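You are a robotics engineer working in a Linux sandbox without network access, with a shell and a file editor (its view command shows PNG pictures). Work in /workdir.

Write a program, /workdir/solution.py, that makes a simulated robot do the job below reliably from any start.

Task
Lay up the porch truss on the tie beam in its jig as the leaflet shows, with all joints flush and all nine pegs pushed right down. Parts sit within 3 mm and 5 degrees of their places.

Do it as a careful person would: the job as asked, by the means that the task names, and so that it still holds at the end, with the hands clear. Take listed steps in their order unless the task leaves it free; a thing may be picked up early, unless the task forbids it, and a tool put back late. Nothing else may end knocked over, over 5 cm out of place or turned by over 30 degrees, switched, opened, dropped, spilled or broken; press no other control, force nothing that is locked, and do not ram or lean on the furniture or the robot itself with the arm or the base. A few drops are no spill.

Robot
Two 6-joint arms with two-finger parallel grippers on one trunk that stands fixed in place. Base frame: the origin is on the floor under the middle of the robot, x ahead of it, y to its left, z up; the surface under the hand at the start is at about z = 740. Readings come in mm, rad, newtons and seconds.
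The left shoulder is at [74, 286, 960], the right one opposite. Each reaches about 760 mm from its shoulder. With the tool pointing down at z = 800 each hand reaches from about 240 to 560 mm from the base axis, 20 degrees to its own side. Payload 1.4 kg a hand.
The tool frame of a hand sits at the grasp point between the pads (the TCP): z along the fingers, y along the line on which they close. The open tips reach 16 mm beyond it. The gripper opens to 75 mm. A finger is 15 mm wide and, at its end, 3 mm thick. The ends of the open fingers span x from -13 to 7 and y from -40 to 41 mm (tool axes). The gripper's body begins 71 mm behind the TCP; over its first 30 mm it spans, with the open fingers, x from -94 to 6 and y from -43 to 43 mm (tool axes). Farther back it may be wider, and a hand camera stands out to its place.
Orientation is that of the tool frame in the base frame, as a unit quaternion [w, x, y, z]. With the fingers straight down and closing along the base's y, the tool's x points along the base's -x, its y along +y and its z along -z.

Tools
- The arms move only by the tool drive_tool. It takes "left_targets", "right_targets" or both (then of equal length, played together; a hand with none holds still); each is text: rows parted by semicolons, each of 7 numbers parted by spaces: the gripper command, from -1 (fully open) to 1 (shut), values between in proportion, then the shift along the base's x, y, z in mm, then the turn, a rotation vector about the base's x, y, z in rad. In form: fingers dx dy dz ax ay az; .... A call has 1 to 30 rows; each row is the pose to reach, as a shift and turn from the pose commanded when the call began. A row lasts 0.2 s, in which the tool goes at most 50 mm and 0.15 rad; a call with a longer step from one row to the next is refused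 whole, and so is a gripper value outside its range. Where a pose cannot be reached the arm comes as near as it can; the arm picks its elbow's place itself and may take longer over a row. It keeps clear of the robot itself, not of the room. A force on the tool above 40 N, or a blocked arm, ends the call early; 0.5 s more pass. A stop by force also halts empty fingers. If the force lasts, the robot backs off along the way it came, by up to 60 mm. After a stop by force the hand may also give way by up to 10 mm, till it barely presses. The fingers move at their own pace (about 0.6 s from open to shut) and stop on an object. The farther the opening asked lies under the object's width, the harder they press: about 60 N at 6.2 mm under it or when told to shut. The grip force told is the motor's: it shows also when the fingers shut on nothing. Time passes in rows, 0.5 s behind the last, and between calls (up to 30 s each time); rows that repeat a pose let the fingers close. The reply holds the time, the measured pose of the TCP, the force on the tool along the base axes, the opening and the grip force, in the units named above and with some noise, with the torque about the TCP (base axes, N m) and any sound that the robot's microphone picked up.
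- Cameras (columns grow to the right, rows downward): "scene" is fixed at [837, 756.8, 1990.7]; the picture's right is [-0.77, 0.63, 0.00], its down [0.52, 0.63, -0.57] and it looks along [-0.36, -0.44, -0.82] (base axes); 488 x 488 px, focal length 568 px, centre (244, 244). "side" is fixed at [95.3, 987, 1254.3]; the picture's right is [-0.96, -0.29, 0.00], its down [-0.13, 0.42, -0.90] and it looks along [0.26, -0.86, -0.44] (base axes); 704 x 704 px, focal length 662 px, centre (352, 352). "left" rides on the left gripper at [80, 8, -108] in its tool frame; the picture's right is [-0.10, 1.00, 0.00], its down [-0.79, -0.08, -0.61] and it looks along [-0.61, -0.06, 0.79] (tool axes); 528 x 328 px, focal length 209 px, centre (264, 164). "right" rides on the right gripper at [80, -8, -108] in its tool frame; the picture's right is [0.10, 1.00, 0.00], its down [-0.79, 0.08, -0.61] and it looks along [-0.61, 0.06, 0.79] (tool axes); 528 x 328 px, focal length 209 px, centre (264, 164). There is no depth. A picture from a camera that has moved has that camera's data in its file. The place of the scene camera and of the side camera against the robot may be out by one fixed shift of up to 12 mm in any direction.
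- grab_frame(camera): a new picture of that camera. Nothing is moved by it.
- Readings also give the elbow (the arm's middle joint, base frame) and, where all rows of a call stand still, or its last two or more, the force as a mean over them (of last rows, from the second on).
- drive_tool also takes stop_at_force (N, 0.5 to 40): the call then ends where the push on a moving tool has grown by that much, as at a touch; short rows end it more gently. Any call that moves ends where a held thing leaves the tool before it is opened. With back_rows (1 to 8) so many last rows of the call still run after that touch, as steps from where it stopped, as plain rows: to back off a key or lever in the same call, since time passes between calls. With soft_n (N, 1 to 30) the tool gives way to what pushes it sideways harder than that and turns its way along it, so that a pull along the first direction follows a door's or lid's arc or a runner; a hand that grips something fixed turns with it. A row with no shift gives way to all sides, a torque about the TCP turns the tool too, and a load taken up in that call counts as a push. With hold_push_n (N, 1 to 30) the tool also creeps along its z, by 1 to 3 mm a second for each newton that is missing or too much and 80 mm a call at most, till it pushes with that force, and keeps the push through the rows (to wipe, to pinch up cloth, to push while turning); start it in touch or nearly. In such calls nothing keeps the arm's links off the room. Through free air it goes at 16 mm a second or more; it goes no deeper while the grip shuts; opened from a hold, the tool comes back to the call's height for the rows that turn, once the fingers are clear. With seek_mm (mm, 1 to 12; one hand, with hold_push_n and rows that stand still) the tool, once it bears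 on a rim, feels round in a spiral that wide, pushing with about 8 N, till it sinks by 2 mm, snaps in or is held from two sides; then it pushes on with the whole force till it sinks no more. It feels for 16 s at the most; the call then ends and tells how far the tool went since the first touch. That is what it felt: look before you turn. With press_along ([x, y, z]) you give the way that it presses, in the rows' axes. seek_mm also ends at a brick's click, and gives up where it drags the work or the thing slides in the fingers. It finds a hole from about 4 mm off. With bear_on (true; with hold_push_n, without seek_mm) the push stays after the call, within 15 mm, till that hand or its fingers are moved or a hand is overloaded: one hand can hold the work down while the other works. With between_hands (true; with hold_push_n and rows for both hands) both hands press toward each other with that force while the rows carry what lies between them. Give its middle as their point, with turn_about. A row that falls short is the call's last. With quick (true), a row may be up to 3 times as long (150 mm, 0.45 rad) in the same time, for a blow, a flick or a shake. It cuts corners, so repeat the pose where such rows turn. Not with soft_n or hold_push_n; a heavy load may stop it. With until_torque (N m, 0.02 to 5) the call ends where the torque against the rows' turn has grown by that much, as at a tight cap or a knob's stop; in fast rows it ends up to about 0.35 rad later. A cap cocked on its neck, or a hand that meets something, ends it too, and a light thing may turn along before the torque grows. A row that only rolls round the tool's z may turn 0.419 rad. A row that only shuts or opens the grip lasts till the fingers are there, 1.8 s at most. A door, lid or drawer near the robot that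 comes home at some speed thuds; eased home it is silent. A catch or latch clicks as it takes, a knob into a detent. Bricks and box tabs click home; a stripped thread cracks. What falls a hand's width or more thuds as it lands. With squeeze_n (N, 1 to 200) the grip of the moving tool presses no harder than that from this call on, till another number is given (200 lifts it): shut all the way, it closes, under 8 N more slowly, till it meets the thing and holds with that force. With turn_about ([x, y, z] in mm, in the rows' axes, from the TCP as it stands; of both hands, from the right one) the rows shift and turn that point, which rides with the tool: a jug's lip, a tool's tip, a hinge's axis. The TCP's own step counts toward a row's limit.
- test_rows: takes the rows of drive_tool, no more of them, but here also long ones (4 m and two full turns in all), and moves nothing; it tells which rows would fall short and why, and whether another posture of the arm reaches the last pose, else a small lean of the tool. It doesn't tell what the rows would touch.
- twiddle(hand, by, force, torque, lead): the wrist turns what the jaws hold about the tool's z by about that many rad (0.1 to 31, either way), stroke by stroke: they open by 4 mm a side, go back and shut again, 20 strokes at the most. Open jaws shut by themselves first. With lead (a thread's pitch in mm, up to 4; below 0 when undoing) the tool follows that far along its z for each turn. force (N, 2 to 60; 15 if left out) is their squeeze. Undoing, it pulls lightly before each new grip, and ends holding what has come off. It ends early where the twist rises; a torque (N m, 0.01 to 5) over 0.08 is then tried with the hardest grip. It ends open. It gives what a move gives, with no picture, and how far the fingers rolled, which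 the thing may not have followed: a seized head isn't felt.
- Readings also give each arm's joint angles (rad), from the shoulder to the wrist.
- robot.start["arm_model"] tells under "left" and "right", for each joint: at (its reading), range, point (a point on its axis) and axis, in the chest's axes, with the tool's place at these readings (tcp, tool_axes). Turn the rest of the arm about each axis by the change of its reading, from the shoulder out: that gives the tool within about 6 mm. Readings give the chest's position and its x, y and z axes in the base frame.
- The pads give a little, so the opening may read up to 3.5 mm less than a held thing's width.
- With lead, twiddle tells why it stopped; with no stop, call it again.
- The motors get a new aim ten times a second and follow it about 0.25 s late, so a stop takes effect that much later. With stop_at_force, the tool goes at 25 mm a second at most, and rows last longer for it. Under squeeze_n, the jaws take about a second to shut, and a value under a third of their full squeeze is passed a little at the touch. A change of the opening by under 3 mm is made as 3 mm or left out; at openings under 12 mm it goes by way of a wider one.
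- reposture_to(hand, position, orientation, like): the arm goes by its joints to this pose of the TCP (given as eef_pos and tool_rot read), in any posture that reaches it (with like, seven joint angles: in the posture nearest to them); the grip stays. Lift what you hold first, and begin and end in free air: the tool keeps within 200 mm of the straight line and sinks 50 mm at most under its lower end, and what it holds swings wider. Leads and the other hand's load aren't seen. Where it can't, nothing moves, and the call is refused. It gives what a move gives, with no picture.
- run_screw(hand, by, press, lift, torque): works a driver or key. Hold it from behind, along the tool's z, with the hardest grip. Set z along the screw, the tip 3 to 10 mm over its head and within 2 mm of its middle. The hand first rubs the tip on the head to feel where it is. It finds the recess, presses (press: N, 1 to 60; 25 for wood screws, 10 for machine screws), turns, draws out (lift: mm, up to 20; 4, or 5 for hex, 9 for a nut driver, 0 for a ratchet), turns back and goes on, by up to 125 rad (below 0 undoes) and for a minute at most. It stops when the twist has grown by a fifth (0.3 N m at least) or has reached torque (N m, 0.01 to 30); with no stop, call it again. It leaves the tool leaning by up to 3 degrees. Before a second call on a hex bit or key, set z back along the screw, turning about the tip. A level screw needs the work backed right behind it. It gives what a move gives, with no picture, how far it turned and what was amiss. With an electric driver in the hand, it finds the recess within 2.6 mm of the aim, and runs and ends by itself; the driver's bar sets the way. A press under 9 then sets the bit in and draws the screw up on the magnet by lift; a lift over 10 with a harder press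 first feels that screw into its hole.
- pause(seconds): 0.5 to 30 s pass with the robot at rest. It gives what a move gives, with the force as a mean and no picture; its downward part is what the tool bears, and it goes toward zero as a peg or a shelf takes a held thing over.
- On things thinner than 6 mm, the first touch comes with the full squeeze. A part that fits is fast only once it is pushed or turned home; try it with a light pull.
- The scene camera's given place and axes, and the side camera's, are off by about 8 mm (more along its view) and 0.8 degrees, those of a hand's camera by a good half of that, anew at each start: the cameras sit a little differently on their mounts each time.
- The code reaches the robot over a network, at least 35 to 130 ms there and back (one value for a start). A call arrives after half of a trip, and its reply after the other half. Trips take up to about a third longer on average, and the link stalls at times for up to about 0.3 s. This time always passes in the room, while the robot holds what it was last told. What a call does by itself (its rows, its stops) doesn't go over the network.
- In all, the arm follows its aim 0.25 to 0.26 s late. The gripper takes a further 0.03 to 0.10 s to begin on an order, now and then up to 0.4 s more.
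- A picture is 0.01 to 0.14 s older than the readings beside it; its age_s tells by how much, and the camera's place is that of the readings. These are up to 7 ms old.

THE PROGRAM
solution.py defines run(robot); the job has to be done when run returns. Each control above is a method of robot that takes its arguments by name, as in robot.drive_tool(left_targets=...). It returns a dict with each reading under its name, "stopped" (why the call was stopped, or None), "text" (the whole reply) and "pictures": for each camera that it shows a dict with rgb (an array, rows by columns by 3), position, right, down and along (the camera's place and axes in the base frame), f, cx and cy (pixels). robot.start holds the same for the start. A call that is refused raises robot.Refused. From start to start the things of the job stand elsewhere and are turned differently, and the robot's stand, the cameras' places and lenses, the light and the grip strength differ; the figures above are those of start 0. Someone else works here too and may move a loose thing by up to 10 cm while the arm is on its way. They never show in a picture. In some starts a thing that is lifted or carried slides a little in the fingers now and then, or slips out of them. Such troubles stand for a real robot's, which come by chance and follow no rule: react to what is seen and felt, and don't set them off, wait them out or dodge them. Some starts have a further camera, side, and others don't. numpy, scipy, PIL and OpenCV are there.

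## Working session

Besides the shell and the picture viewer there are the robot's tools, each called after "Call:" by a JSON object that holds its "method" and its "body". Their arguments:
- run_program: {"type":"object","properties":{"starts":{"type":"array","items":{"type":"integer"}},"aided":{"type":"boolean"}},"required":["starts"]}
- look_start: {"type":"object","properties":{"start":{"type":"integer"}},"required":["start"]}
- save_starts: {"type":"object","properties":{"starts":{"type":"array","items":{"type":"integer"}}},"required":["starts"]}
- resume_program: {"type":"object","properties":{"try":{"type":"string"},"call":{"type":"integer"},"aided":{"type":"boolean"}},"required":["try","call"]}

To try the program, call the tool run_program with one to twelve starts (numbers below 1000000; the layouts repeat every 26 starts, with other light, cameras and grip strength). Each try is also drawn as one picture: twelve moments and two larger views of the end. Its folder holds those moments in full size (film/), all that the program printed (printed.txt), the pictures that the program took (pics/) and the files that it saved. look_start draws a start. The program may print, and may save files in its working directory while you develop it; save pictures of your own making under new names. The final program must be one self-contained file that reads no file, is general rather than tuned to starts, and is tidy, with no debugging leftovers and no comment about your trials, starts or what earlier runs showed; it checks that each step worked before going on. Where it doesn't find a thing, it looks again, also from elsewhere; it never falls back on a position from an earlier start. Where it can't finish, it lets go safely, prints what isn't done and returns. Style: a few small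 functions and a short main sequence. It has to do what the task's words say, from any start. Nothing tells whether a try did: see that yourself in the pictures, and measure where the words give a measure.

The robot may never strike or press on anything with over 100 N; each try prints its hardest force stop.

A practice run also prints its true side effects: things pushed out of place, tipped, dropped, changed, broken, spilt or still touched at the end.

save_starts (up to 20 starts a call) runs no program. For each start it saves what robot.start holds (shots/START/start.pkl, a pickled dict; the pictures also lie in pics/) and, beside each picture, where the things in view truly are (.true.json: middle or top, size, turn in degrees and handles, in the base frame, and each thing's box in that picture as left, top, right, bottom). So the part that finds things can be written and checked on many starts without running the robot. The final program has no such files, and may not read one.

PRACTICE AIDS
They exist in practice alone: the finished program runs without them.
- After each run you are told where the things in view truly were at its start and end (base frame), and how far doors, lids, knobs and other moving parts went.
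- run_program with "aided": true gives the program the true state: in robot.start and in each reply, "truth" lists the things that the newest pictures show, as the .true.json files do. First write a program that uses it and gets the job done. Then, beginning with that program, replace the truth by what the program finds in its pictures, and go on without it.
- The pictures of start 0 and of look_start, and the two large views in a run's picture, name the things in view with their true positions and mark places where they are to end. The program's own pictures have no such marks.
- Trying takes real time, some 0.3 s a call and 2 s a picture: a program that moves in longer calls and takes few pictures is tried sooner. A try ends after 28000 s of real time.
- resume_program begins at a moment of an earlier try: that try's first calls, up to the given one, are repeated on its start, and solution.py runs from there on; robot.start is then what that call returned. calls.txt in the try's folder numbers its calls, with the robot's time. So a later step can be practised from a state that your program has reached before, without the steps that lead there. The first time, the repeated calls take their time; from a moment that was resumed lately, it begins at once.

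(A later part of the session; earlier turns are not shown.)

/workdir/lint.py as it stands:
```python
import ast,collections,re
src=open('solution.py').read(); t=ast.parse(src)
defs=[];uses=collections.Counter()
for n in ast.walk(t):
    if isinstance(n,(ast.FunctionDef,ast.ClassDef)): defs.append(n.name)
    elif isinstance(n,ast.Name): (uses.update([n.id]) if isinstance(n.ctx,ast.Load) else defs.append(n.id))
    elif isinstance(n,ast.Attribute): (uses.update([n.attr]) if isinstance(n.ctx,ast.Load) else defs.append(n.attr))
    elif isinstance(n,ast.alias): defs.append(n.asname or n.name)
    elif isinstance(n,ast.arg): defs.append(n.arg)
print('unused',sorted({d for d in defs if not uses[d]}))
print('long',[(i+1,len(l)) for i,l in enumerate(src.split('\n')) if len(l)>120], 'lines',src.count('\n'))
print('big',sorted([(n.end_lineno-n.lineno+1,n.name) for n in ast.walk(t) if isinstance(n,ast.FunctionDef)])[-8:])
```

Call:
{"method": "run_program", "body": {"starts": [159,160,5231,18446,73012,140987,262144,399871,515153,640022,787878,934567]}}

```text
start 159: the program ran to its end; ended at 808 s after 469 calls; force stops 0; side effects: none; picture: runs/034_start159/film.png
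truly, at the start (base frame, mm): wide king post middle [451.0, 363.0, 755.0], turned -1.0 degrees; long rafter middle [509.0, 144.0, 755.0], turned 132.0 degrees; long rafter middle [460.0, -296.0, 755.0], turned -131.0 degrees; red strut middle [236.0, -541.0, 755.0], turned -114.0 degrees; red strut middle [466.0, -533.0, 755.0], turned -14.0 degrees; dovetailed cleat middle [578.0, 249.0, 755.0], turned -67.0 degrees; dovetailed cleat middle [446.0, 440.0, 755.0], turned -95.0 degrees; short peg middle [547.0, -259.0, 775.0], turned -128.0 degrees; short peg middle [524.0, -287.0, 775.0], turned -128.0 degrees; short peg middle [502.0, -315.0, 775.0], turned -128.0 degrees; short peg middle [575.0, -281.0, 775.0], turned -128.0 degrees; short peg middle [553.0, -309.0, 775.0], turned -128.0 degrees; short peg middle [530.0, -337.0, 775.0], turned -128.0 degrees; short peg middle [603.0, -303.0, 775.0], turned -128.0 degrees; short peg middle [581.0, -332.0, 775.0], turned -128.0 degrees; short peg middle [559.0, -360.0, 775.0], turned -128.0 degrees
truly, at the end (base frame, mm): wide king post middle [404.0, -60.0, 764.0], turned 0.0 degrees; long rafter middle [388.0, 68.0, 764.0], turned 135.0 degrees; long rafter middle [388.0, -187.0, 764.0], turned -135.0 degrees; red strut middle [383.0, -13.0, 764.0], turned 45.0 degrees; red strut middle [383.0, -106.0, 764.0], turned -45.0 degrees; dovetailed cleat middle [397.0, -214.0, 764.0], turned -134.0 degrees; dovetailed cleat middle [398.0, 95.0, 764.0], turned -45.0 degrees; short peg middle [501.0, -74.0, 776.0], turned -152.0 degrees; short peg middle [426.0, -149.0, 776.0], turned 140.0 degrees; short peg middle [284.0, -290.0, 776.0], turned -106.0 degrees; short peg middle [501.0, -45.0, 776.0], turned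 -131.0 degrees; short peg middle [285.0, -59.0, 776.0], turned -152.0 degrees; short peg middle [351.0, -73.0, 777.0], turned -63.0 degrees; short peg middle [284.0, 170.0, 777.0], turned -40.0 degrees; short peg middle [425.0, 30.0, 777.0], turned -62.0 degrees; short peg middle [351.0, -45.0, 776.0], turned 97.0 degrees
The truss is laid up and pegged.

start 160: the program ran to its end; ended at 864 s after 481 calls; force stops 0; side effects: none; picture: runs/034_start160/film.png
truly, at the start (base frame, mm): wide king post middle [414.0, 294.0, 755.0], turned -1.0 degrees; long rafter middle [516.0, 95.0, 755.0], turned 135.0 degrees; long rafter middle [526.0, -299.0, 755.0], turned -137.0 degrees; red strut middle [355.0, -652.0, 755.0], turned 56.0 degrees; red strut middle [519.0, -581.0, 755.0], turned 176.0 degrees; dovetailed cleat middle [586.0, 200.0, 755.0], turned -120.0 degrees; dovetailed cleat middle [468.0, 385.0, 755.0], turned 63.0 degrees; short peg middle [528.0, -434.0, 775.0], turned -77.0 degrees; short peg middle [537.0, -469.0, 775.0], turned -77.0 degrees; short peg middle [545.0, -504.0, 775.0], turned -77.0 degrees; short peg middle [564.0, -426.0, 775.0], turned -77.0 degrees; short peg middle [572.0, -461.0, 775.0], turned -77.0 degrees; short peg middle [580.0, -496.0, 775.0], turned -77.0 degrees; short peg middle [599.0, -418.0, 775.0], turned -77.0 degrees; short peg middle [607.0, -453.0, 775.0], turned -77.0 degrees; short peg middle [615.0, -488.0, 775.0], turned -77.0 degrees
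truly, at the end (base frame, mm): wide king post middle [453.0, -110.0, 764.0], turned 0.0 degrees; long rafter middle [437.0, 17.0, 764.0], turned 135.0 degrees; long rafter middle [438.0, -237.0, 764.0], turned -135.0 degrees; red strut middle [432.0, -63.0, 764.0], turned 45.0 degrees; red strut middle [433.0, -156.0, 764.0], turned -45.0 degrees; dovetailed cleat middle [447.0, -264.0, 764.0], turned -135.0 degrees; dovetailed cleat middle [447.0, 44.0, 764.0], turned -46.0 degrees; short peg middle [335.0, -341.0, 777.0], turned -77.0 degrees; short peg middle [476.0, -198.0, 776.0], turned 125.0 degrees; short peg middle [401.0, -124.0, 776.0], turned 125.0 degrees; short peg middle [550.0, -124.0, 777.0], turned -77.0 degrees; short peg middle [335.0, -110.0, 777.0], turned -54.0 degrees; short peg middle [400.0, -95.0, 776.0], turned 36.0 degrees; short peg middle [550.0, -96.0, 776.0], turned -77.0 degrees; short peg middle [475.0, -20.0, 776.0], turned -31.0 degrees; short peg middle [334.0, 120.0, 776.0], turned -9.0 degrees
The truss is laid up and pegged.

start 5231: the program ran to its end; ended at 986 s after 548 calls; force stops 0; side effects: none; picture: runs/034_start5231/film.png
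truly, at the start (base frame, mm): wide king post middle [321.0, 524.0, 755.0], turned -172.0 degrees; long rafter middle [431.0, 291.0, 755.0], turned 133.0 degrees; long rafter middle [413.0, -156.0, 755.0], turned -127.0 degrees; red strut middle [553.0, -405.0, 755.0], turned 143.0 degrees; red strut middle [234.0, -471.0, 755.0], turned 165.0 degrees; dovetailed cleat middle [420.0, 405.0, 755.0], turned -103.0 degrees; dovetailed cleat middle [537.0, 373.0, 755.0], turned -105.0 degrees; short peg middle [462.0, -173.0, 775.0], turned -66.0 degrees; short peg middle [476.0, -206.0, 775.0], turned -66.0 degrees; short peg middle [491.0, -238.0, 775.0], turned -66.0 degrees; short peg middle [495.0, -158.0, 775.0], turned -66.0 degrees; short peg middle [509.0, -191.0, 775.0], turned -66.0 degrees; short peg middle [524.0, -224.0, 775.0], turned -66.0 degrees; short peg middle [528.0, -144.0, 775.0], turned -66.0 degrees; short peg middle [542.0, -177.0, 775.0], turned -66.0 degrees; short peg middle [557.0, -209.0, 775.0], turned -66.0 degrees
truly, at the end (base frame, mm): wide king post middle [354.0, 90.0, 764.0], turned 0.0 degrees; long rafter middle [338.0, 218.0, 764.0], turned 135.0 degrees; long rafter middle [338.0, -37.0, 764.0], turned -135.0 degrees; red strut middle [333.0, 137.0, 764.0], turned 45.0 degrees; red strut middle [333.0, 44.0, 764.0], turned -46.0 degrees; dovetailed cleat middle [348.0, 245.0, 764.0], turned -45.0 degrees; dovetailed cleat middle [347.0, -64.0, 764.0], turned -135.0 degrees; short peg middle [235.0, -140.0, 777.0], turned 0.0 degrees; short peg middle [376.0, 0.0, 777.0], turned -91.0 degrees; short peg middle [451.0, 76.0, 776.0], turned 112.0 degrees; short peg middle [301.0, 76.0, 776.0], turned -156.0 degrees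; short peg middle [235.0, 91.0, 777.0], turned -159.0 degrees; short peg middle [451.0, 105.0, 777.0], turned -21.0 degrees; short peg middle [302.0, 105.0, 776.0], turned -18.0 degrees; short peg middle [376.0, 180.0, 776.0], turned 0.0 degrees; short peg middle [236.0, 321.0, 776.0], turned 92.0 degrees
The truss is laid up and pegged.

start 18446: the program ran to its end; ended at 888 s after 478 calls; force stops 0; side effects: none; picture: runs/034_start18446/film.png
truly, at the start (base frame, mm): wide king post middle [415.0, 366.0, 755.0], turned 1.0 degrees; long rafter middle [446.0, 119.0, 755.0], turned 126.0 degrees; long rafter middle [421.0, -258.0, 755.0], turned -133.0 degrees; red strut middle [223.0, -507.0, 755.0], turned -11.0 degrees; red strut middle [487.0, -569.0, 755.0], turned 88.0 degrees; dovetailed cleat middle [244.0, 484.0, 755.0], turned 93.0 degrees; dovetailed cleat middle [472.0, 270.0, 755.0], turned -71.0 degrees; short peg middle [414.0, -362.0, 775.0], turned -63.0 degrees; short peg middle [431.0, -394.0, 775.0], turned -63.0 degrees; short peg middle [447.0, -426.0, 775.0], turned -63.0 degrees; short peg middle [447.0, -345.0, 775.0], turned -63.0 degrees; short peg middle [463.0, -378.0, 775.0], turned -63.0 degrees; short peg middle [479.0, -410.0, 775.0], turned -63.0 degrees; short peg middle [479.0, -329.0, 775.0], turned -63.0 degrees; short peg middle [495.0, -361.0, 775.0], turned -63.0 degrees; short peg middle [511.0, -393.0, 775.0], turned -63.0 degrees
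truly, at the end (base frame, mm): wide king post middle [354.0, -61.0, 764.0], turned 0.0 degrees; long rafter middle [338.0, 66.0, 764.0], turned 135.0 degrees; long rafter middle [338.0, -188.0, 764.0], turned -135.0 degrees; red strut middle [333.0, -14.0, 764.0], turned 45.0 degrees; red strut middle [333.0, -107.0, 764.0], turned -45.0 degrees; dovetailed cleat middle [347.0, 93.0, 764.0], turned -46.0 degrees; dovetailed cleat middle [347.0, -215.0, 764.0], turned -134.0 degrees; short peg middle [235.0, -291.0, 776.0], turned -19.0 degrees; short peg middle [376.0, -150.0, 777.0], turned -110.0 degrees; short peg middle [301.0, -74.0, 776.0], turned -87.0 degrees; short peg middle [451.0, -75.0, 777.0], turned -132.0 degrees; short peg middle [235.0, -60.0, 777.0], turned 26.0 degrees; short peg middle [301.0, -46.0, 777.0], turned -19.0 degrees; short peg middle [451.0, -47.0, 777.0], turned 71.0 degrees; short peg middle [376.0, 28.0, 777.0], turned -152.0 degrees; short peg middle [236.0, 170.0, 776.0], turned 27.0 degrees
The truss is laid up and pegged.

start 73012: the program ran to its end; ended at 866 s after 498 calls; force stops 0; side effects: none; picture: runs/034_start73012/film.png
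truly, at the start (base frame, mm): wide king post middle [414.0, 294.0, 755.0], turned -1.0 degrees; long rafter middle [516.0, 94.0, 755.0], turned 135.0 degrees; long rafter middle [526.0, -300.0, 755.0], turned -137.0 degrees; red strut middle [355.0, -652.0, 755.0], turned 56.0 degrees; red strut middle [519.0, -581.0, 755.0], turned 176.0 degrees; dovetailed cleat middle [586.0, 199.0, 755.0], turned -120.0 degrees; dovetailed cleat middle [468.0, 385.0, 755.0], turned 63.0 degrees; short peg middle [528.0, -434.0, 775.0], turned -77.0 degrees; short peg middle [536.0, -469.0, 775.0], turned -77.0 degrees; short peg middle [544.0, -505.0, 775.0], turned -77.0 degrees; short peg middle [563.0, -426.0, 775.0], turned -77.0 degrees; short peg middle [571.0, -461.0, 775.0], turned -77.0 degrees; short peg middle [579.0, -497.0, 775.0], turned -77.0 degrees; short peg middle [599.0, -418.0, 775.0], turned -77.0 degrees; short peg middle [607.0, -453.0, 775.0], turned -77.0 degrees; short peg middle [615.0, -489.0, 775.0], turned -77.0 degrees
truly, at the end (base frame, mm): wide king post middle [454.0, -110.0, 764.0], turned 0.0 degrees; long rafter middle [438.0, 17.0, 764.0], turned 135.0 degrees; long rafter middle [438.0, -238.0, 764.0], turned -135.0 degrees; red strut middle [433.0, -64.0, 764.0], turned 45.0 degrees; red strut middle [433.0, -157.0, 764.0], turned -45.0 degrees; dovetailed cleat middle [447.0, -265.0, 764.0], turned -135.0 degrees; dovetailed cleat middle [447.0, 43.0, 764.0], turned -46.0 degrees; short peg middle [335.0, -341.0, 777.0], turned 39.0 degrees; short peg middle [475.0, -200.0, 777.0], turned -54.0 degrees; short peg middle [401.0, -125.0, 777.0], turned 126.0 degrees; short peg middle [551.0, -125.0, 777.0], turned -98.0 degrees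; short peg middle [335.0, -110.0, 776.0], turned 61.0 degrees; short peg middle [401.0, -96.0, 777.0], turned -77.0 degrees; short peg middle [551.0, -96.0, 776.0], turned -10.0 degrees; short peg middle [476.0, -20.0, 777.0], turned 14.0 degrees; short peg middle [335.0, 120.0, 777.0], turned 36.0 degrees
The truss is laid up and pegged.

start 140987: the program ran to its end; ended at 849 s after 479 calls; force stops 0; side effects: none; picture: runs/034_start140987/film.png
truly, at the start (base frame, mm): wide king post middle [375.0, 278.0, 755.0], turned -8.0 degrees; long rafter middle [412.0, 53.0, 755.0], turned 132.0 degrees; long rafter middle [416.0, -365.0, 755.0], turned -135.0 degrees; red strut middle [234.0, -576.0, 755.0], turned -1.0 degrees; red strut middle [264.0, -674.0, 755.0], turned 29.0 degrees; dovetailed cleat middle [411.0, 172.0, 755.0], turned -104.0 degrees; dovetailed cleat middle [521.0, 118.0, 755.0], turned -113.0 degrees; short peg middle [428.0, -505.0, 775.0], turned -57.0 degrees; short peg middle [447.0, -535.0, 775.0], turned -57.0 degrees; short peg middle [467.0, -566.0, 775.0], turned -57.0 degrees; short peg middle [458.0, -486.0, 775.0], turned -57.0 degrees; short peg middle [478.0, -516.0, 775.0], turned -57.0 degrees; short peg middle [497.0, -546.0, 775.0], turned -57.0 degrees; short peg middle [488.0, -466.0, 775.0], turned -57.0 degrees; short peg middle [508.0, -496.0, 775.0], turned -57.0 degrees; short peg middle [527.0, -526.0, 775.0], turned -57.0 degrees
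truly, at the end (base frame, mm): wide king post middle [354.0, -160.0, 764.0], turned 0.0 degrees; long rafter middle [339.0, -33.0, 764.0], turned 135.0 degrees; long rafter middle [338.0, -287.0, 764.0], turned -135.0 degrees; red strut middle [334.0, -113.0, 764.0], turned 45.0 degrees; red strut middle [333.0, -206.0, 764.0], turned -46.0 degrees; dovetailed cleat middle [348.0, -6.0, 764.0], turned -45.0 degrees; dovetailed cleat middle [347.0, -315.0, 764.0], turned -136.0 degrees; short peg middle [235.0, -390.0, 776.0], turned -56.0 degrees; short peg middle [451.0, -174.0, 776.0], turned -125.0 degrees; short peg middle [451.0, -146.0, 776.0], turned 54.0 degrees; short peg middle [375.0, -249.0, 777.0], turned -11.0 degrees; short peg middle [235.0, -160.0, 776.0], turned -170.0 degrees; short peg middle [376.0, -71.0, 776.0], turned 10.0 degrees; short peg middle [301.0, -174.0, 776.0], turned -125.0 degrees; short peg middle [301.0, -146.0, 776.0], turned -57.0 degrees; short peg middle [235.0, 70.0, 776.0], turned 56.0 degrees
The truss is laid up and pegged.

start 262144: the program ran to its end; ended at 842 s after 467 calls; force stops 0; side effects: none; picture: runs/034_start262144/film.png
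truly, at the start (base frame, mm): wide king post middle [415.0, 366.0, 755.0], turned 1.0 degrees; long rafter middle [446.0, 119.0, 755.0], turned 126.0 degrees; long rafter middle [421.0, -258.0, 755.0], turned -133.0 degrees; red strut middle [222.0, -507.0, 755.0], turned -11.0 degrees; red strut middle [487.0, -569.0, 755.0], turned 88.0 degrees; dovetailed cleat middle [244.0, 484.0, 755.0], turned 93.0 degrees; dovetailed cleat middle [472.0, 270.0, 755.0], turned -71.0 degrees; short peg middle [414.0, -362.0, 775.0], turned -63.0 degrees; short peg middle [431.0, -394.0, 775.0], turned -63.0 degrees; short peg middle [447.0, -426.0, 775.0], turned -63.0 degrees; short peg middle [446.0, -346.0, 775.0], turned -63.0 degrees; short peg middle [463.0, -378.0, 775.0], turned -63.0 degrees; short peg middle [479.0, -410.0, 775.0], turned -63.0 degrees; short peg middle [479.0, -329.0, 775.0], turned -63.0 degrees; short peg middle [495.0, -361.0, 775.0], turned -63.0 degrees; short peg middle [511.0, -394.0, 775.0], turned -63.0 degrees
truly, at the end (base frame, mm): wide king post middle [354.0, -60.0, 764.0], turned 0.0 degrees; long rafter middle [338.0, 67.0, 764.0], turned 135.0 degrees; long rafter middle [338.0, -187.0, 764.0], turned -135.0 degrees; red strut middle [333.0, -14.0, 764.0], turned 45.0 degrees; red strut middle [333.0, -106.0, 764.0], turned -45.0 degrees; dovetailed cleat middle [348.0, 95.0, 764.0], turned -44.0 degrees; dovetailed cleat middle [348.0, -215.0, 764.0], turned -136.0 degrees; short peg middle [235.0, -290.0, 776.0], turned -108.0 degrees; short peg middle [376.0, -149.0, 777.0], turned 5.0 degrees; short peg middle [301.0, -74.0, 777.0], turned 27.0 degrees; short peg middle [451.0, -74.0, 776.0], turned -130.0 degrees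; short peg middle [235.0, -60.0, 777.0], turned 4.0 degrees; short peg middle [301.0, -46.0, 777.0], turned 50.0 degrees; short peg middle [451.0, -46.0, 776.0], turned 72.0 degrees; short peg middle [376.0, 30.0, 776.0], turned -153.0 degrees; short peg middle [235.0, 170.0, 777.0], turned 27.0 degrees
The truss is laid up and pegged.

start 399871: the program ran to its end; ended at 850 s after 467 calls; force stops 0; side effects: none; picture: runs/034_start399871/film.png
truly, at the start (base frame, mm): wide king post middle [351.0, 381.0, 755.0], turned 6.0 degrees; long rafter middle [416.0, 144.0, 755.0], turned 135.0 degrees; long rafter middle [416.0, -265.0, 755.0], turned -135.0 degrees; red strut middle [238.0, -505.0, 755.0], turned 0.0 degrees; red strut middle [448.0, -597.0, 755.0], turned 26.0 degrees; dovetailed cleat middle [505.0, 272.0, 755.0], turned -91.0 degrees; dovetailed cleat middle [454.0, 212.0, 755.0], turned -93.0 degrees; short peg middle [461.0, -347.0, 775.0], turned -93.0 degrees; short peg middle [459.0, -383.0, 775.0], turned -93.0 degrees; short peg middle [457.0, -418.0, 775.0], turned -93.0 degrees; short peg middle [497.0, -349.0, 775.0], turned -93.0 degrees; short peg middle [495.0, -385.0, 775.0], turned -93.0 degrees; short peg middle [493.0, -421.0, 775.0], turned -93.0 degrees; short peg middle [533.0, -351.0, 775.0], turned -93.0 degrees; short peg middle [531.0, -387.0, 775.0], turned -93.0 degrees; short peg middle [529.0, -423.0, 775.0], turned -93.0 degrees
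truly, at the end (base frame, mm): wide king post middle [354.0, -61.0, 764.0], turned 0.0 degrees; long rafter middle [338.0, 67.0, 764.0], turned 135.0 degrees; long rafter middle [337.0, -187.0, 764.0], turned -135.0 degrees; red strut middle [333.0, -14.0, 764.0], turned 45.0 degrees; red strut middle [332.0, -106.0, 764.0], turned -45.0 degrees; dovetailed cleat middle [347.0, 94.0, 764.0], turned -46.0 degrees; dovetailed cleat middle [347.0, -215.0, 764.0], turned -134.0 degrees; short peg middle [234.0, -290.0, 777.0], turned 176.0 degrees; short peg middle [375.0, -149.0, 777.0], turned -26.0 degrees; short peg middle [450.0, -75.0, 776.0], turned -162.0 degrees; short peg middle [300.0, -74.0, 776.0], turned -94.0 degrees; short peg middle [235.0, -61.0, 777.0], turned -163.0 degrees; short peg middle [451.0, -46.0, 776.0], turned -71.0 degrees; short peg middle [301.0, -47.0, 776.0], turned 18.0 degrees; short peg middle [376.0, 29.0, 776.0], turned -53.0 degrees; short peg middle [235.0, 170.0, 777.0], turned -3.0 degrees
The truss is laid up and pegged.

start 515153: the program ran to its end; ended at 864 s after 476 calls; force stops 0; side effects: none; picture: runs/034_start515153/film.png
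truly, at the start (base frame, mm): wide king post middle [375.0, 278.0, 755.0], turned -8.0 degrees; long rafter middle [412.0, 53.0, 755.0], turned 132.0 degrees; long rafter middle [416.0, -365.0, 755.0], turned -135.0 degrees; red strut middle [234.0, -576.0, 755.0], turned -1.0 degrees; red strut middle [264.0, -674.0, 755.0], turned 29.0 degrees; dovetailed cleat middle [411.0, 172.0, 755.0], turned -104.0 degrees; dovetailed cleat middle [521.0, 118.0, 755.0], turned -113.0 degrees; short peg middle [428.0, -505.0, 775.0], turned -57.0 degrees; short peg middle [447.0, -535.0, 775.0], turned -57.0 degrees; short peg middle [467.0, -566.0, 775.0], turned -57.0 degrees; short peg middle [458.0, -486.0, 775.0], turned -57.0 degrees; short peg middle [478.0, -516.0, 775.0], turned -57.0 degrees; short peg middle [497.0, -546.0, 775.0], turned -57.0 degrees; short peg middle [488.0, -466.0, 775.0], turned -57.0 degrees; short peg middle [508.0, -496.0, 775.0], turned -57.0 degrees; short peg middle [527.0, -526.0, 775.0], turned -57.0 degrees
truly, at the end (base frame, mm): wide king post middle [354.0, -160.0, 764.0], turned 0.0 degrees; long rafter middle [338.0, -33.0, 764.0], turned 135.0 degrees; long rafter middle [338.0, -288.0, 764.0], turned -135.0 degrees; red strut middle [333.0, -113.0, 764.0], turned 45.0 degrees; red strut middle [333.0, -207.0, 764.0], turned -46.0 degrees; dovetailed cleat middle [347.0, -6.0, 764.0], turned -45.0 degrees; dovetailed cleat middle [347.0, -315.0, 764.0], turned -134.0 degrees; short peg middle [235.0, -391.0, 777.0], turned -57.0 degrees; short peg middle [451.0, -174.0, 776.0], turned -125.0 degrees; short peg middle [451.0, -145.0, 776.0], turned 10.0 degrees; short peg middle [375.0, -250.0, 776.0], turned -176.0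 degrees; short peg middle [235.0, -160.0, 777.0], turned 29.0 degrees; short peg middle [376.0, -70.0, 777.0], turned 9.0 degrees; short peg middle [301.0, -174.0, 777.0], turned -109.0 degrees; short peg middle [301.0, -146.0, 776.0], turned -63.0 degrees; short peg middle [234.0, 70.0, 777.0], turned 55.0 degrees
The truss is laid up and pegged.

start 640022: the program ran to its end; ended at 992 s after 523 calls; force stops 0; side effects: none; picture: runs/034_start640022/film.png
truly, at the start (base frame, mm): wide king post middle [457.0, 433.0, 755.0], turned 2.0 degrees; long rafter middle [436.0, 154.0, 755.0], turned 140.0 degrees; long rafter middle [430.0, -268.0, 755.0], turned -139.0 degrees; red strut middle [229.0, -461.0, 755.0], turned -11.0 degrees; red strut middle [378.0, -571.0, 755.0], turned 5.0 degrees; dovetailed cleat middle [433.0, 353.0, 755.0], turned 171.0 degrees; dovetailed cleat middle [474.0, 227.0, 755.0], turned -82.0 degrees; short peg middle [424.0, -406.0, 775.0], turned -115.0 degrees; short peg middle [408.0, -439.0, 775.0], turned -115.0 degrees; short peg middle [393.0, -472.0, 775.0], turned -115.0 degrees; short peg middle [456.0, -421.0, 775.0], turned -115.0 degrees; short peg middle [441.0, -454.0, 775.0], turned -115.0 degrees; short peg middle [426.0, -487.0, 775.0], turned -115.0 degrees; short peg middle [489.0, -436.0, 775.0], turned -115.0 degrees; short peg middle [474.0, -469.0, 775.0], turned -115.0 degrees; short peg middle [459.0, -502.0, 775.0], turned -115.0 degrees
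truly, at the end (base frame, mm): wide king post middle [354.0, -60.0, 764.0], turned 0.0 degrees; long rafter middle [338.0, 67.0, 764.0], turned 135.0 degrees; long rafter middle [337.0, -188.0, 764.0], turned -135.0 degrees; red strut middle [333.0, -13.0, 764.0], turned 45.0 degrees; red strut middle [333.0, -107.0, 764.0], turned -46.0 degrees; dovetailed cleat middle [347.0, 94.0, 764.0], turned -47.0 degrees; dovetailed cleat middle [347.0, -215.0, 764.0], turned -134.0 degrees; short peg middle [301.0, -74.0, 776.0], turned -92.0 degrees; short peg middle [375.0, -150.0, 776.0], turned -159.0 degrees; short peg middle [235.0, -291.0, 776.0], turned 179.0 degrees; short peg middle [301.0, -46.0, 776.0], turned -93.0 degrees; short peg middle [235.0, -60.0, 777.0], turned 177.0 degrees; short peg middle [450.0, -75.0, 776.0], turned -91.0 degrees; short peg middle [234.0, 170.0, 776.0], turned 2.0 degrees; short peg middle [376.0, 29.0, 777.0], turned -91.0 degrees; short peg middle [451.0, -46.0, 776.0], turned -92.0 degrees
Trying again, as the left arm was stopped: stopped in row 3 (left hand): the held thing left the tool; the commanded pose is now the measured one.
The truss is laid up and pegged.

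start 787878: the program ran to its end; ended at 954 s after 523 calls; force stops 0; side effects: none; picture: runs/034_start787878/film.png
truly, at the start (base frame, mm): wide king post middle [384.0, 485.0, 755.0], turned 13.0 degrees; long rafter middle [419.0, 242.0, 755.0], turned 135.0 degrees; long rafter middle [416.0, -165.0, 755.0], turned -135.0 degrees; red strut middle [249.0, -359.0, 755.0], turned 2.0 degrees; red strut middle [274.0, -534.0, 755.0], turned 18.0 degrees; dovetailed cleat middle [434.0, 322.0, 755.0], turned -106.0 degrees; dovetailed cleat middle [524.0, 271.0, 755.0], turned -56.0 degrees; short peg middle [476.0, -278.0, 775.0], turned -109.0 degrees; short peg middle [465.0, -312.0, 775.0], turned -109.0 degrees; short peg middle [453.0, -346.0, 775.0], turned -109.0 degrees; short peg middle [510.0, -289.0, 775.0], turned -109.0 degrees; short peg middle [499.0, -324.0, 775.0], turned -109.0 degrees; short peg middle [487.0, -358.0, 775.0], turned -109.0 degrees; short peg middle [544.0, -301.0, 775.0], turned -109.0 degrees; short peg middle [533.0, -335.0, 775.0], turned -109.0 degrees; short peg middle [521.0, -369.0, 775.0], turned -109.0 degrees
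truly, at the end (base frame, mm): wide king post middle [354.0, 41.0, 764.0], turned 0.0 degrees; long rafter middle [338.0, 168.0, 764.0], turned 135.0 degrees; long rafter middle [339.0, -86.0, 764.0], turned -135.0 degrees; red strut middle [333.0, 87.0, 764.0], turned 45.0 degrees; red strut middle [333.0, -5.0, 764.0], turned -45.0 degrees; dovetailed cleat middle [347.0, 196.0, 764.0], turned -44.0 degrees; dovetailed cleat middle [348.0, -113.0, 764.0], turned -137.0 degrees; short peg middle [451.0, 27.0, 776.0], turned 119.0 degrees; short peg middle [377.0, -48.0, 777.0], turned -86.0 degrees; short peg middle [235.0, -189.0, 777.0], turned -85.0 degrees; short peg middle [451.0, 55.0, 777.0], turned -64.0 degrees; short peg middle [235.0, 40.0, 777.0], turned -155.0 degrees; short peg middle [301.0, 26.0, 777.0], turned -108.0 degrees; short peg middle [234.0, 271.0, 777.0], turned -63.0 degrees; short peg middle [376.0, 130.0, 777.0], turned -64.0 degrees; short peg middle [301.0, 55.0, 776.0], turned 117.0 degrees
The truss is laid up and pegged.

start 934567: the program ran to its end; ended at 944 s after 504 calls; force stops 0; side effects: none; picture: runs/034_start934567/film.png
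truly, at the start (base frame, mm): wide king post middle [475.0, 271.0, 755.0], turned 3.0 degrees; long rafter middle [438.0, 31.0, 755.0], turned 127.0 degrees; long rafter middle [416.0, -365.0, 755.0], turned -135.0 degrees; red strut middle [419.0, -678.0, 755.0], turned 24.0 degrees; red strut middle [217.0, -658.0, 755.0], turned 130.0 degrees; dovetailed cleat middle [429.0, 142.0, 755.0], turned -76.0 degrees; dovetailed cleat middle [530.0, 63.0, 755.0], turned -121.0 degrees; short peg middle [420.0, -452.0, 775.0], turned -125.0 degrees; short peg middle [399.0, -482.0, 775.0], turned -125.0 degrees; short peg middle [378.0, -511.0, 775.0], turned -125.0 degrees; short peg middle [449.0, -473.0, 775.0], turned -125.0 degrees; short peg middle [428.0, -502.0, 775.0], turned -125.0 degrees; short peg middle [407.0, -532.0, 775.0], turned -125.0 degrees; short peg middle [478.0, -494.0, 775.0], turned -125.0 degrees; short peg middle [458.0, -523.0, 775.0], turned -125.0 degrees; short peg middle [437.0, -553.0, 775.0], turned -125.0 degrees
truly, at the end (base frame, mm): wide king post middle [354.0, -160.0, 764.0], turned 0.0 degrees; long rafter middle [338.0, -33.0, 764.0], turned 135.0 degrees; long rafter middle [337.0, -288.0, 764.0], turned -135.0 degrees; red strut middle [333.0, -113.0, 764.0], turned 45.0 degrees; red strut middle [333.0, -206.0, 764.0], turned -46.0 degrees; dovetailed cleat middle [348.0, -5.0, 764.0], turned -44.0 degrees; dovetailed cleat middle [346.0, -314.0, 764.0], turned -135.0 degrees; short peg middle [450.0, -174.0, 777.0], turned 168.0 degrees; short peg middle [375.0, -250.0, 777.0], turned -60.0 degrees; short peg middle [234.0, -390.0, 777.0], turned -105.0 degrees; short peg middle [301.0, -146.0, 777.0], turned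 145.0 degrees; short peg middle [235.0, -160.0, 776.0], turned -60.0 degrees; short peg middle [301.0, -174.0, 777.0], turned 143.0 degrees; short peg middle [235.0, 70.0, 776.0], turned -148.0 degrees; short peg middle [377.0, -71.0, 777.0], turned -104.0 degrees; short peg middle [451.0, -146.0, 776.0], turned 125.0 degrees
The truss is laid up and pegged.
```

```bash
cd /workdir && awk '{printf "%s", ($4=="grab_frame")?"P":"."}' runs/034_start640022/calls.txt | cut -c49-220; echo; rm -rf runs/034_start*/pics runs/033_start148/pics; cmp solution.py old/solution_032.py && cmp solution.py runs/034_start934567/solution.py && echo same; python lint.py; grep -n -i -E "truth|debug|trial|open\(|pickle" solution.py; grep -n "print(" solution.py; du -sh .
```

```text
P.P..P....P..P.P.P..P.P..P.P.P.P.P.......P.P.P.P.P....P.P.P.........P.P.P.P...P.P.P...........P...P.P.P...P.P.P...........P.P.P.P......P.P.P...P....P.P.P......P.P.P........

same
unused ['_', 'run']
long [] lines 1298
big [(19, 'match'), (20, 'find'), (20, 'fit'), (21, 'plan'), (23, 'find_mount'), (23, 'work_in'), (24, '__init__'), (27, 'travel')]
1272:            print(f'Trying again, as {trouble}.')
1293:        print('The truss is laid up and pegged.')
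1296:        print(f'Not finished, as {failure}. Not laid: {left_over}.')
812M	.
```

View /workdir/runs/034_start640022/film.png

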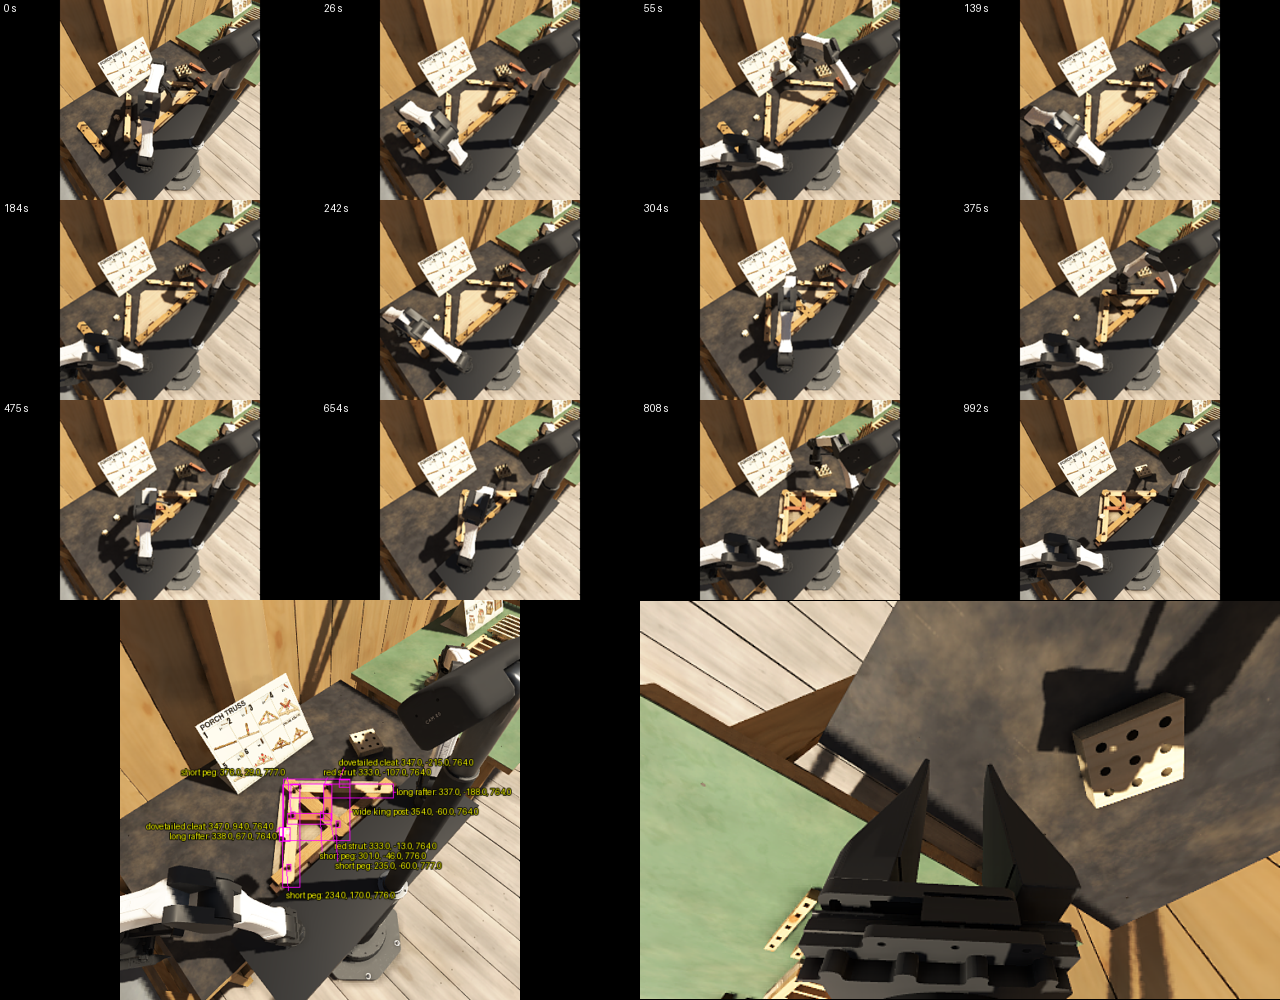

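```bash
cd /workdir && for d in runs/03[234]_start*; do n=$(awk '{printf "%s", ($4=="grab_frame")?"P":"."}' $d/calls.txt | grep -o PP | wc -l); [ $n -gt 0 ] && echo $d $n; done; ls -d runs/03[234]_start* | wc -l; grep -h "Trying\|Not finished" runs/03[234]_start*/printed.txt | sed 's/.*left the tool.*/slip/' | sort | uniq -c
```

```text
runs/032_start138 1
runs/032_start144 1
runs/032_start162 1
runs/034_start159 1
runs/034_start5231 1
36
      1 Trying again, as the cleat is not where it was.
      2 Trying again, as the king post is not where it was.
      2 Trying again, as the peg rack is not where it was.
      5 slip
```

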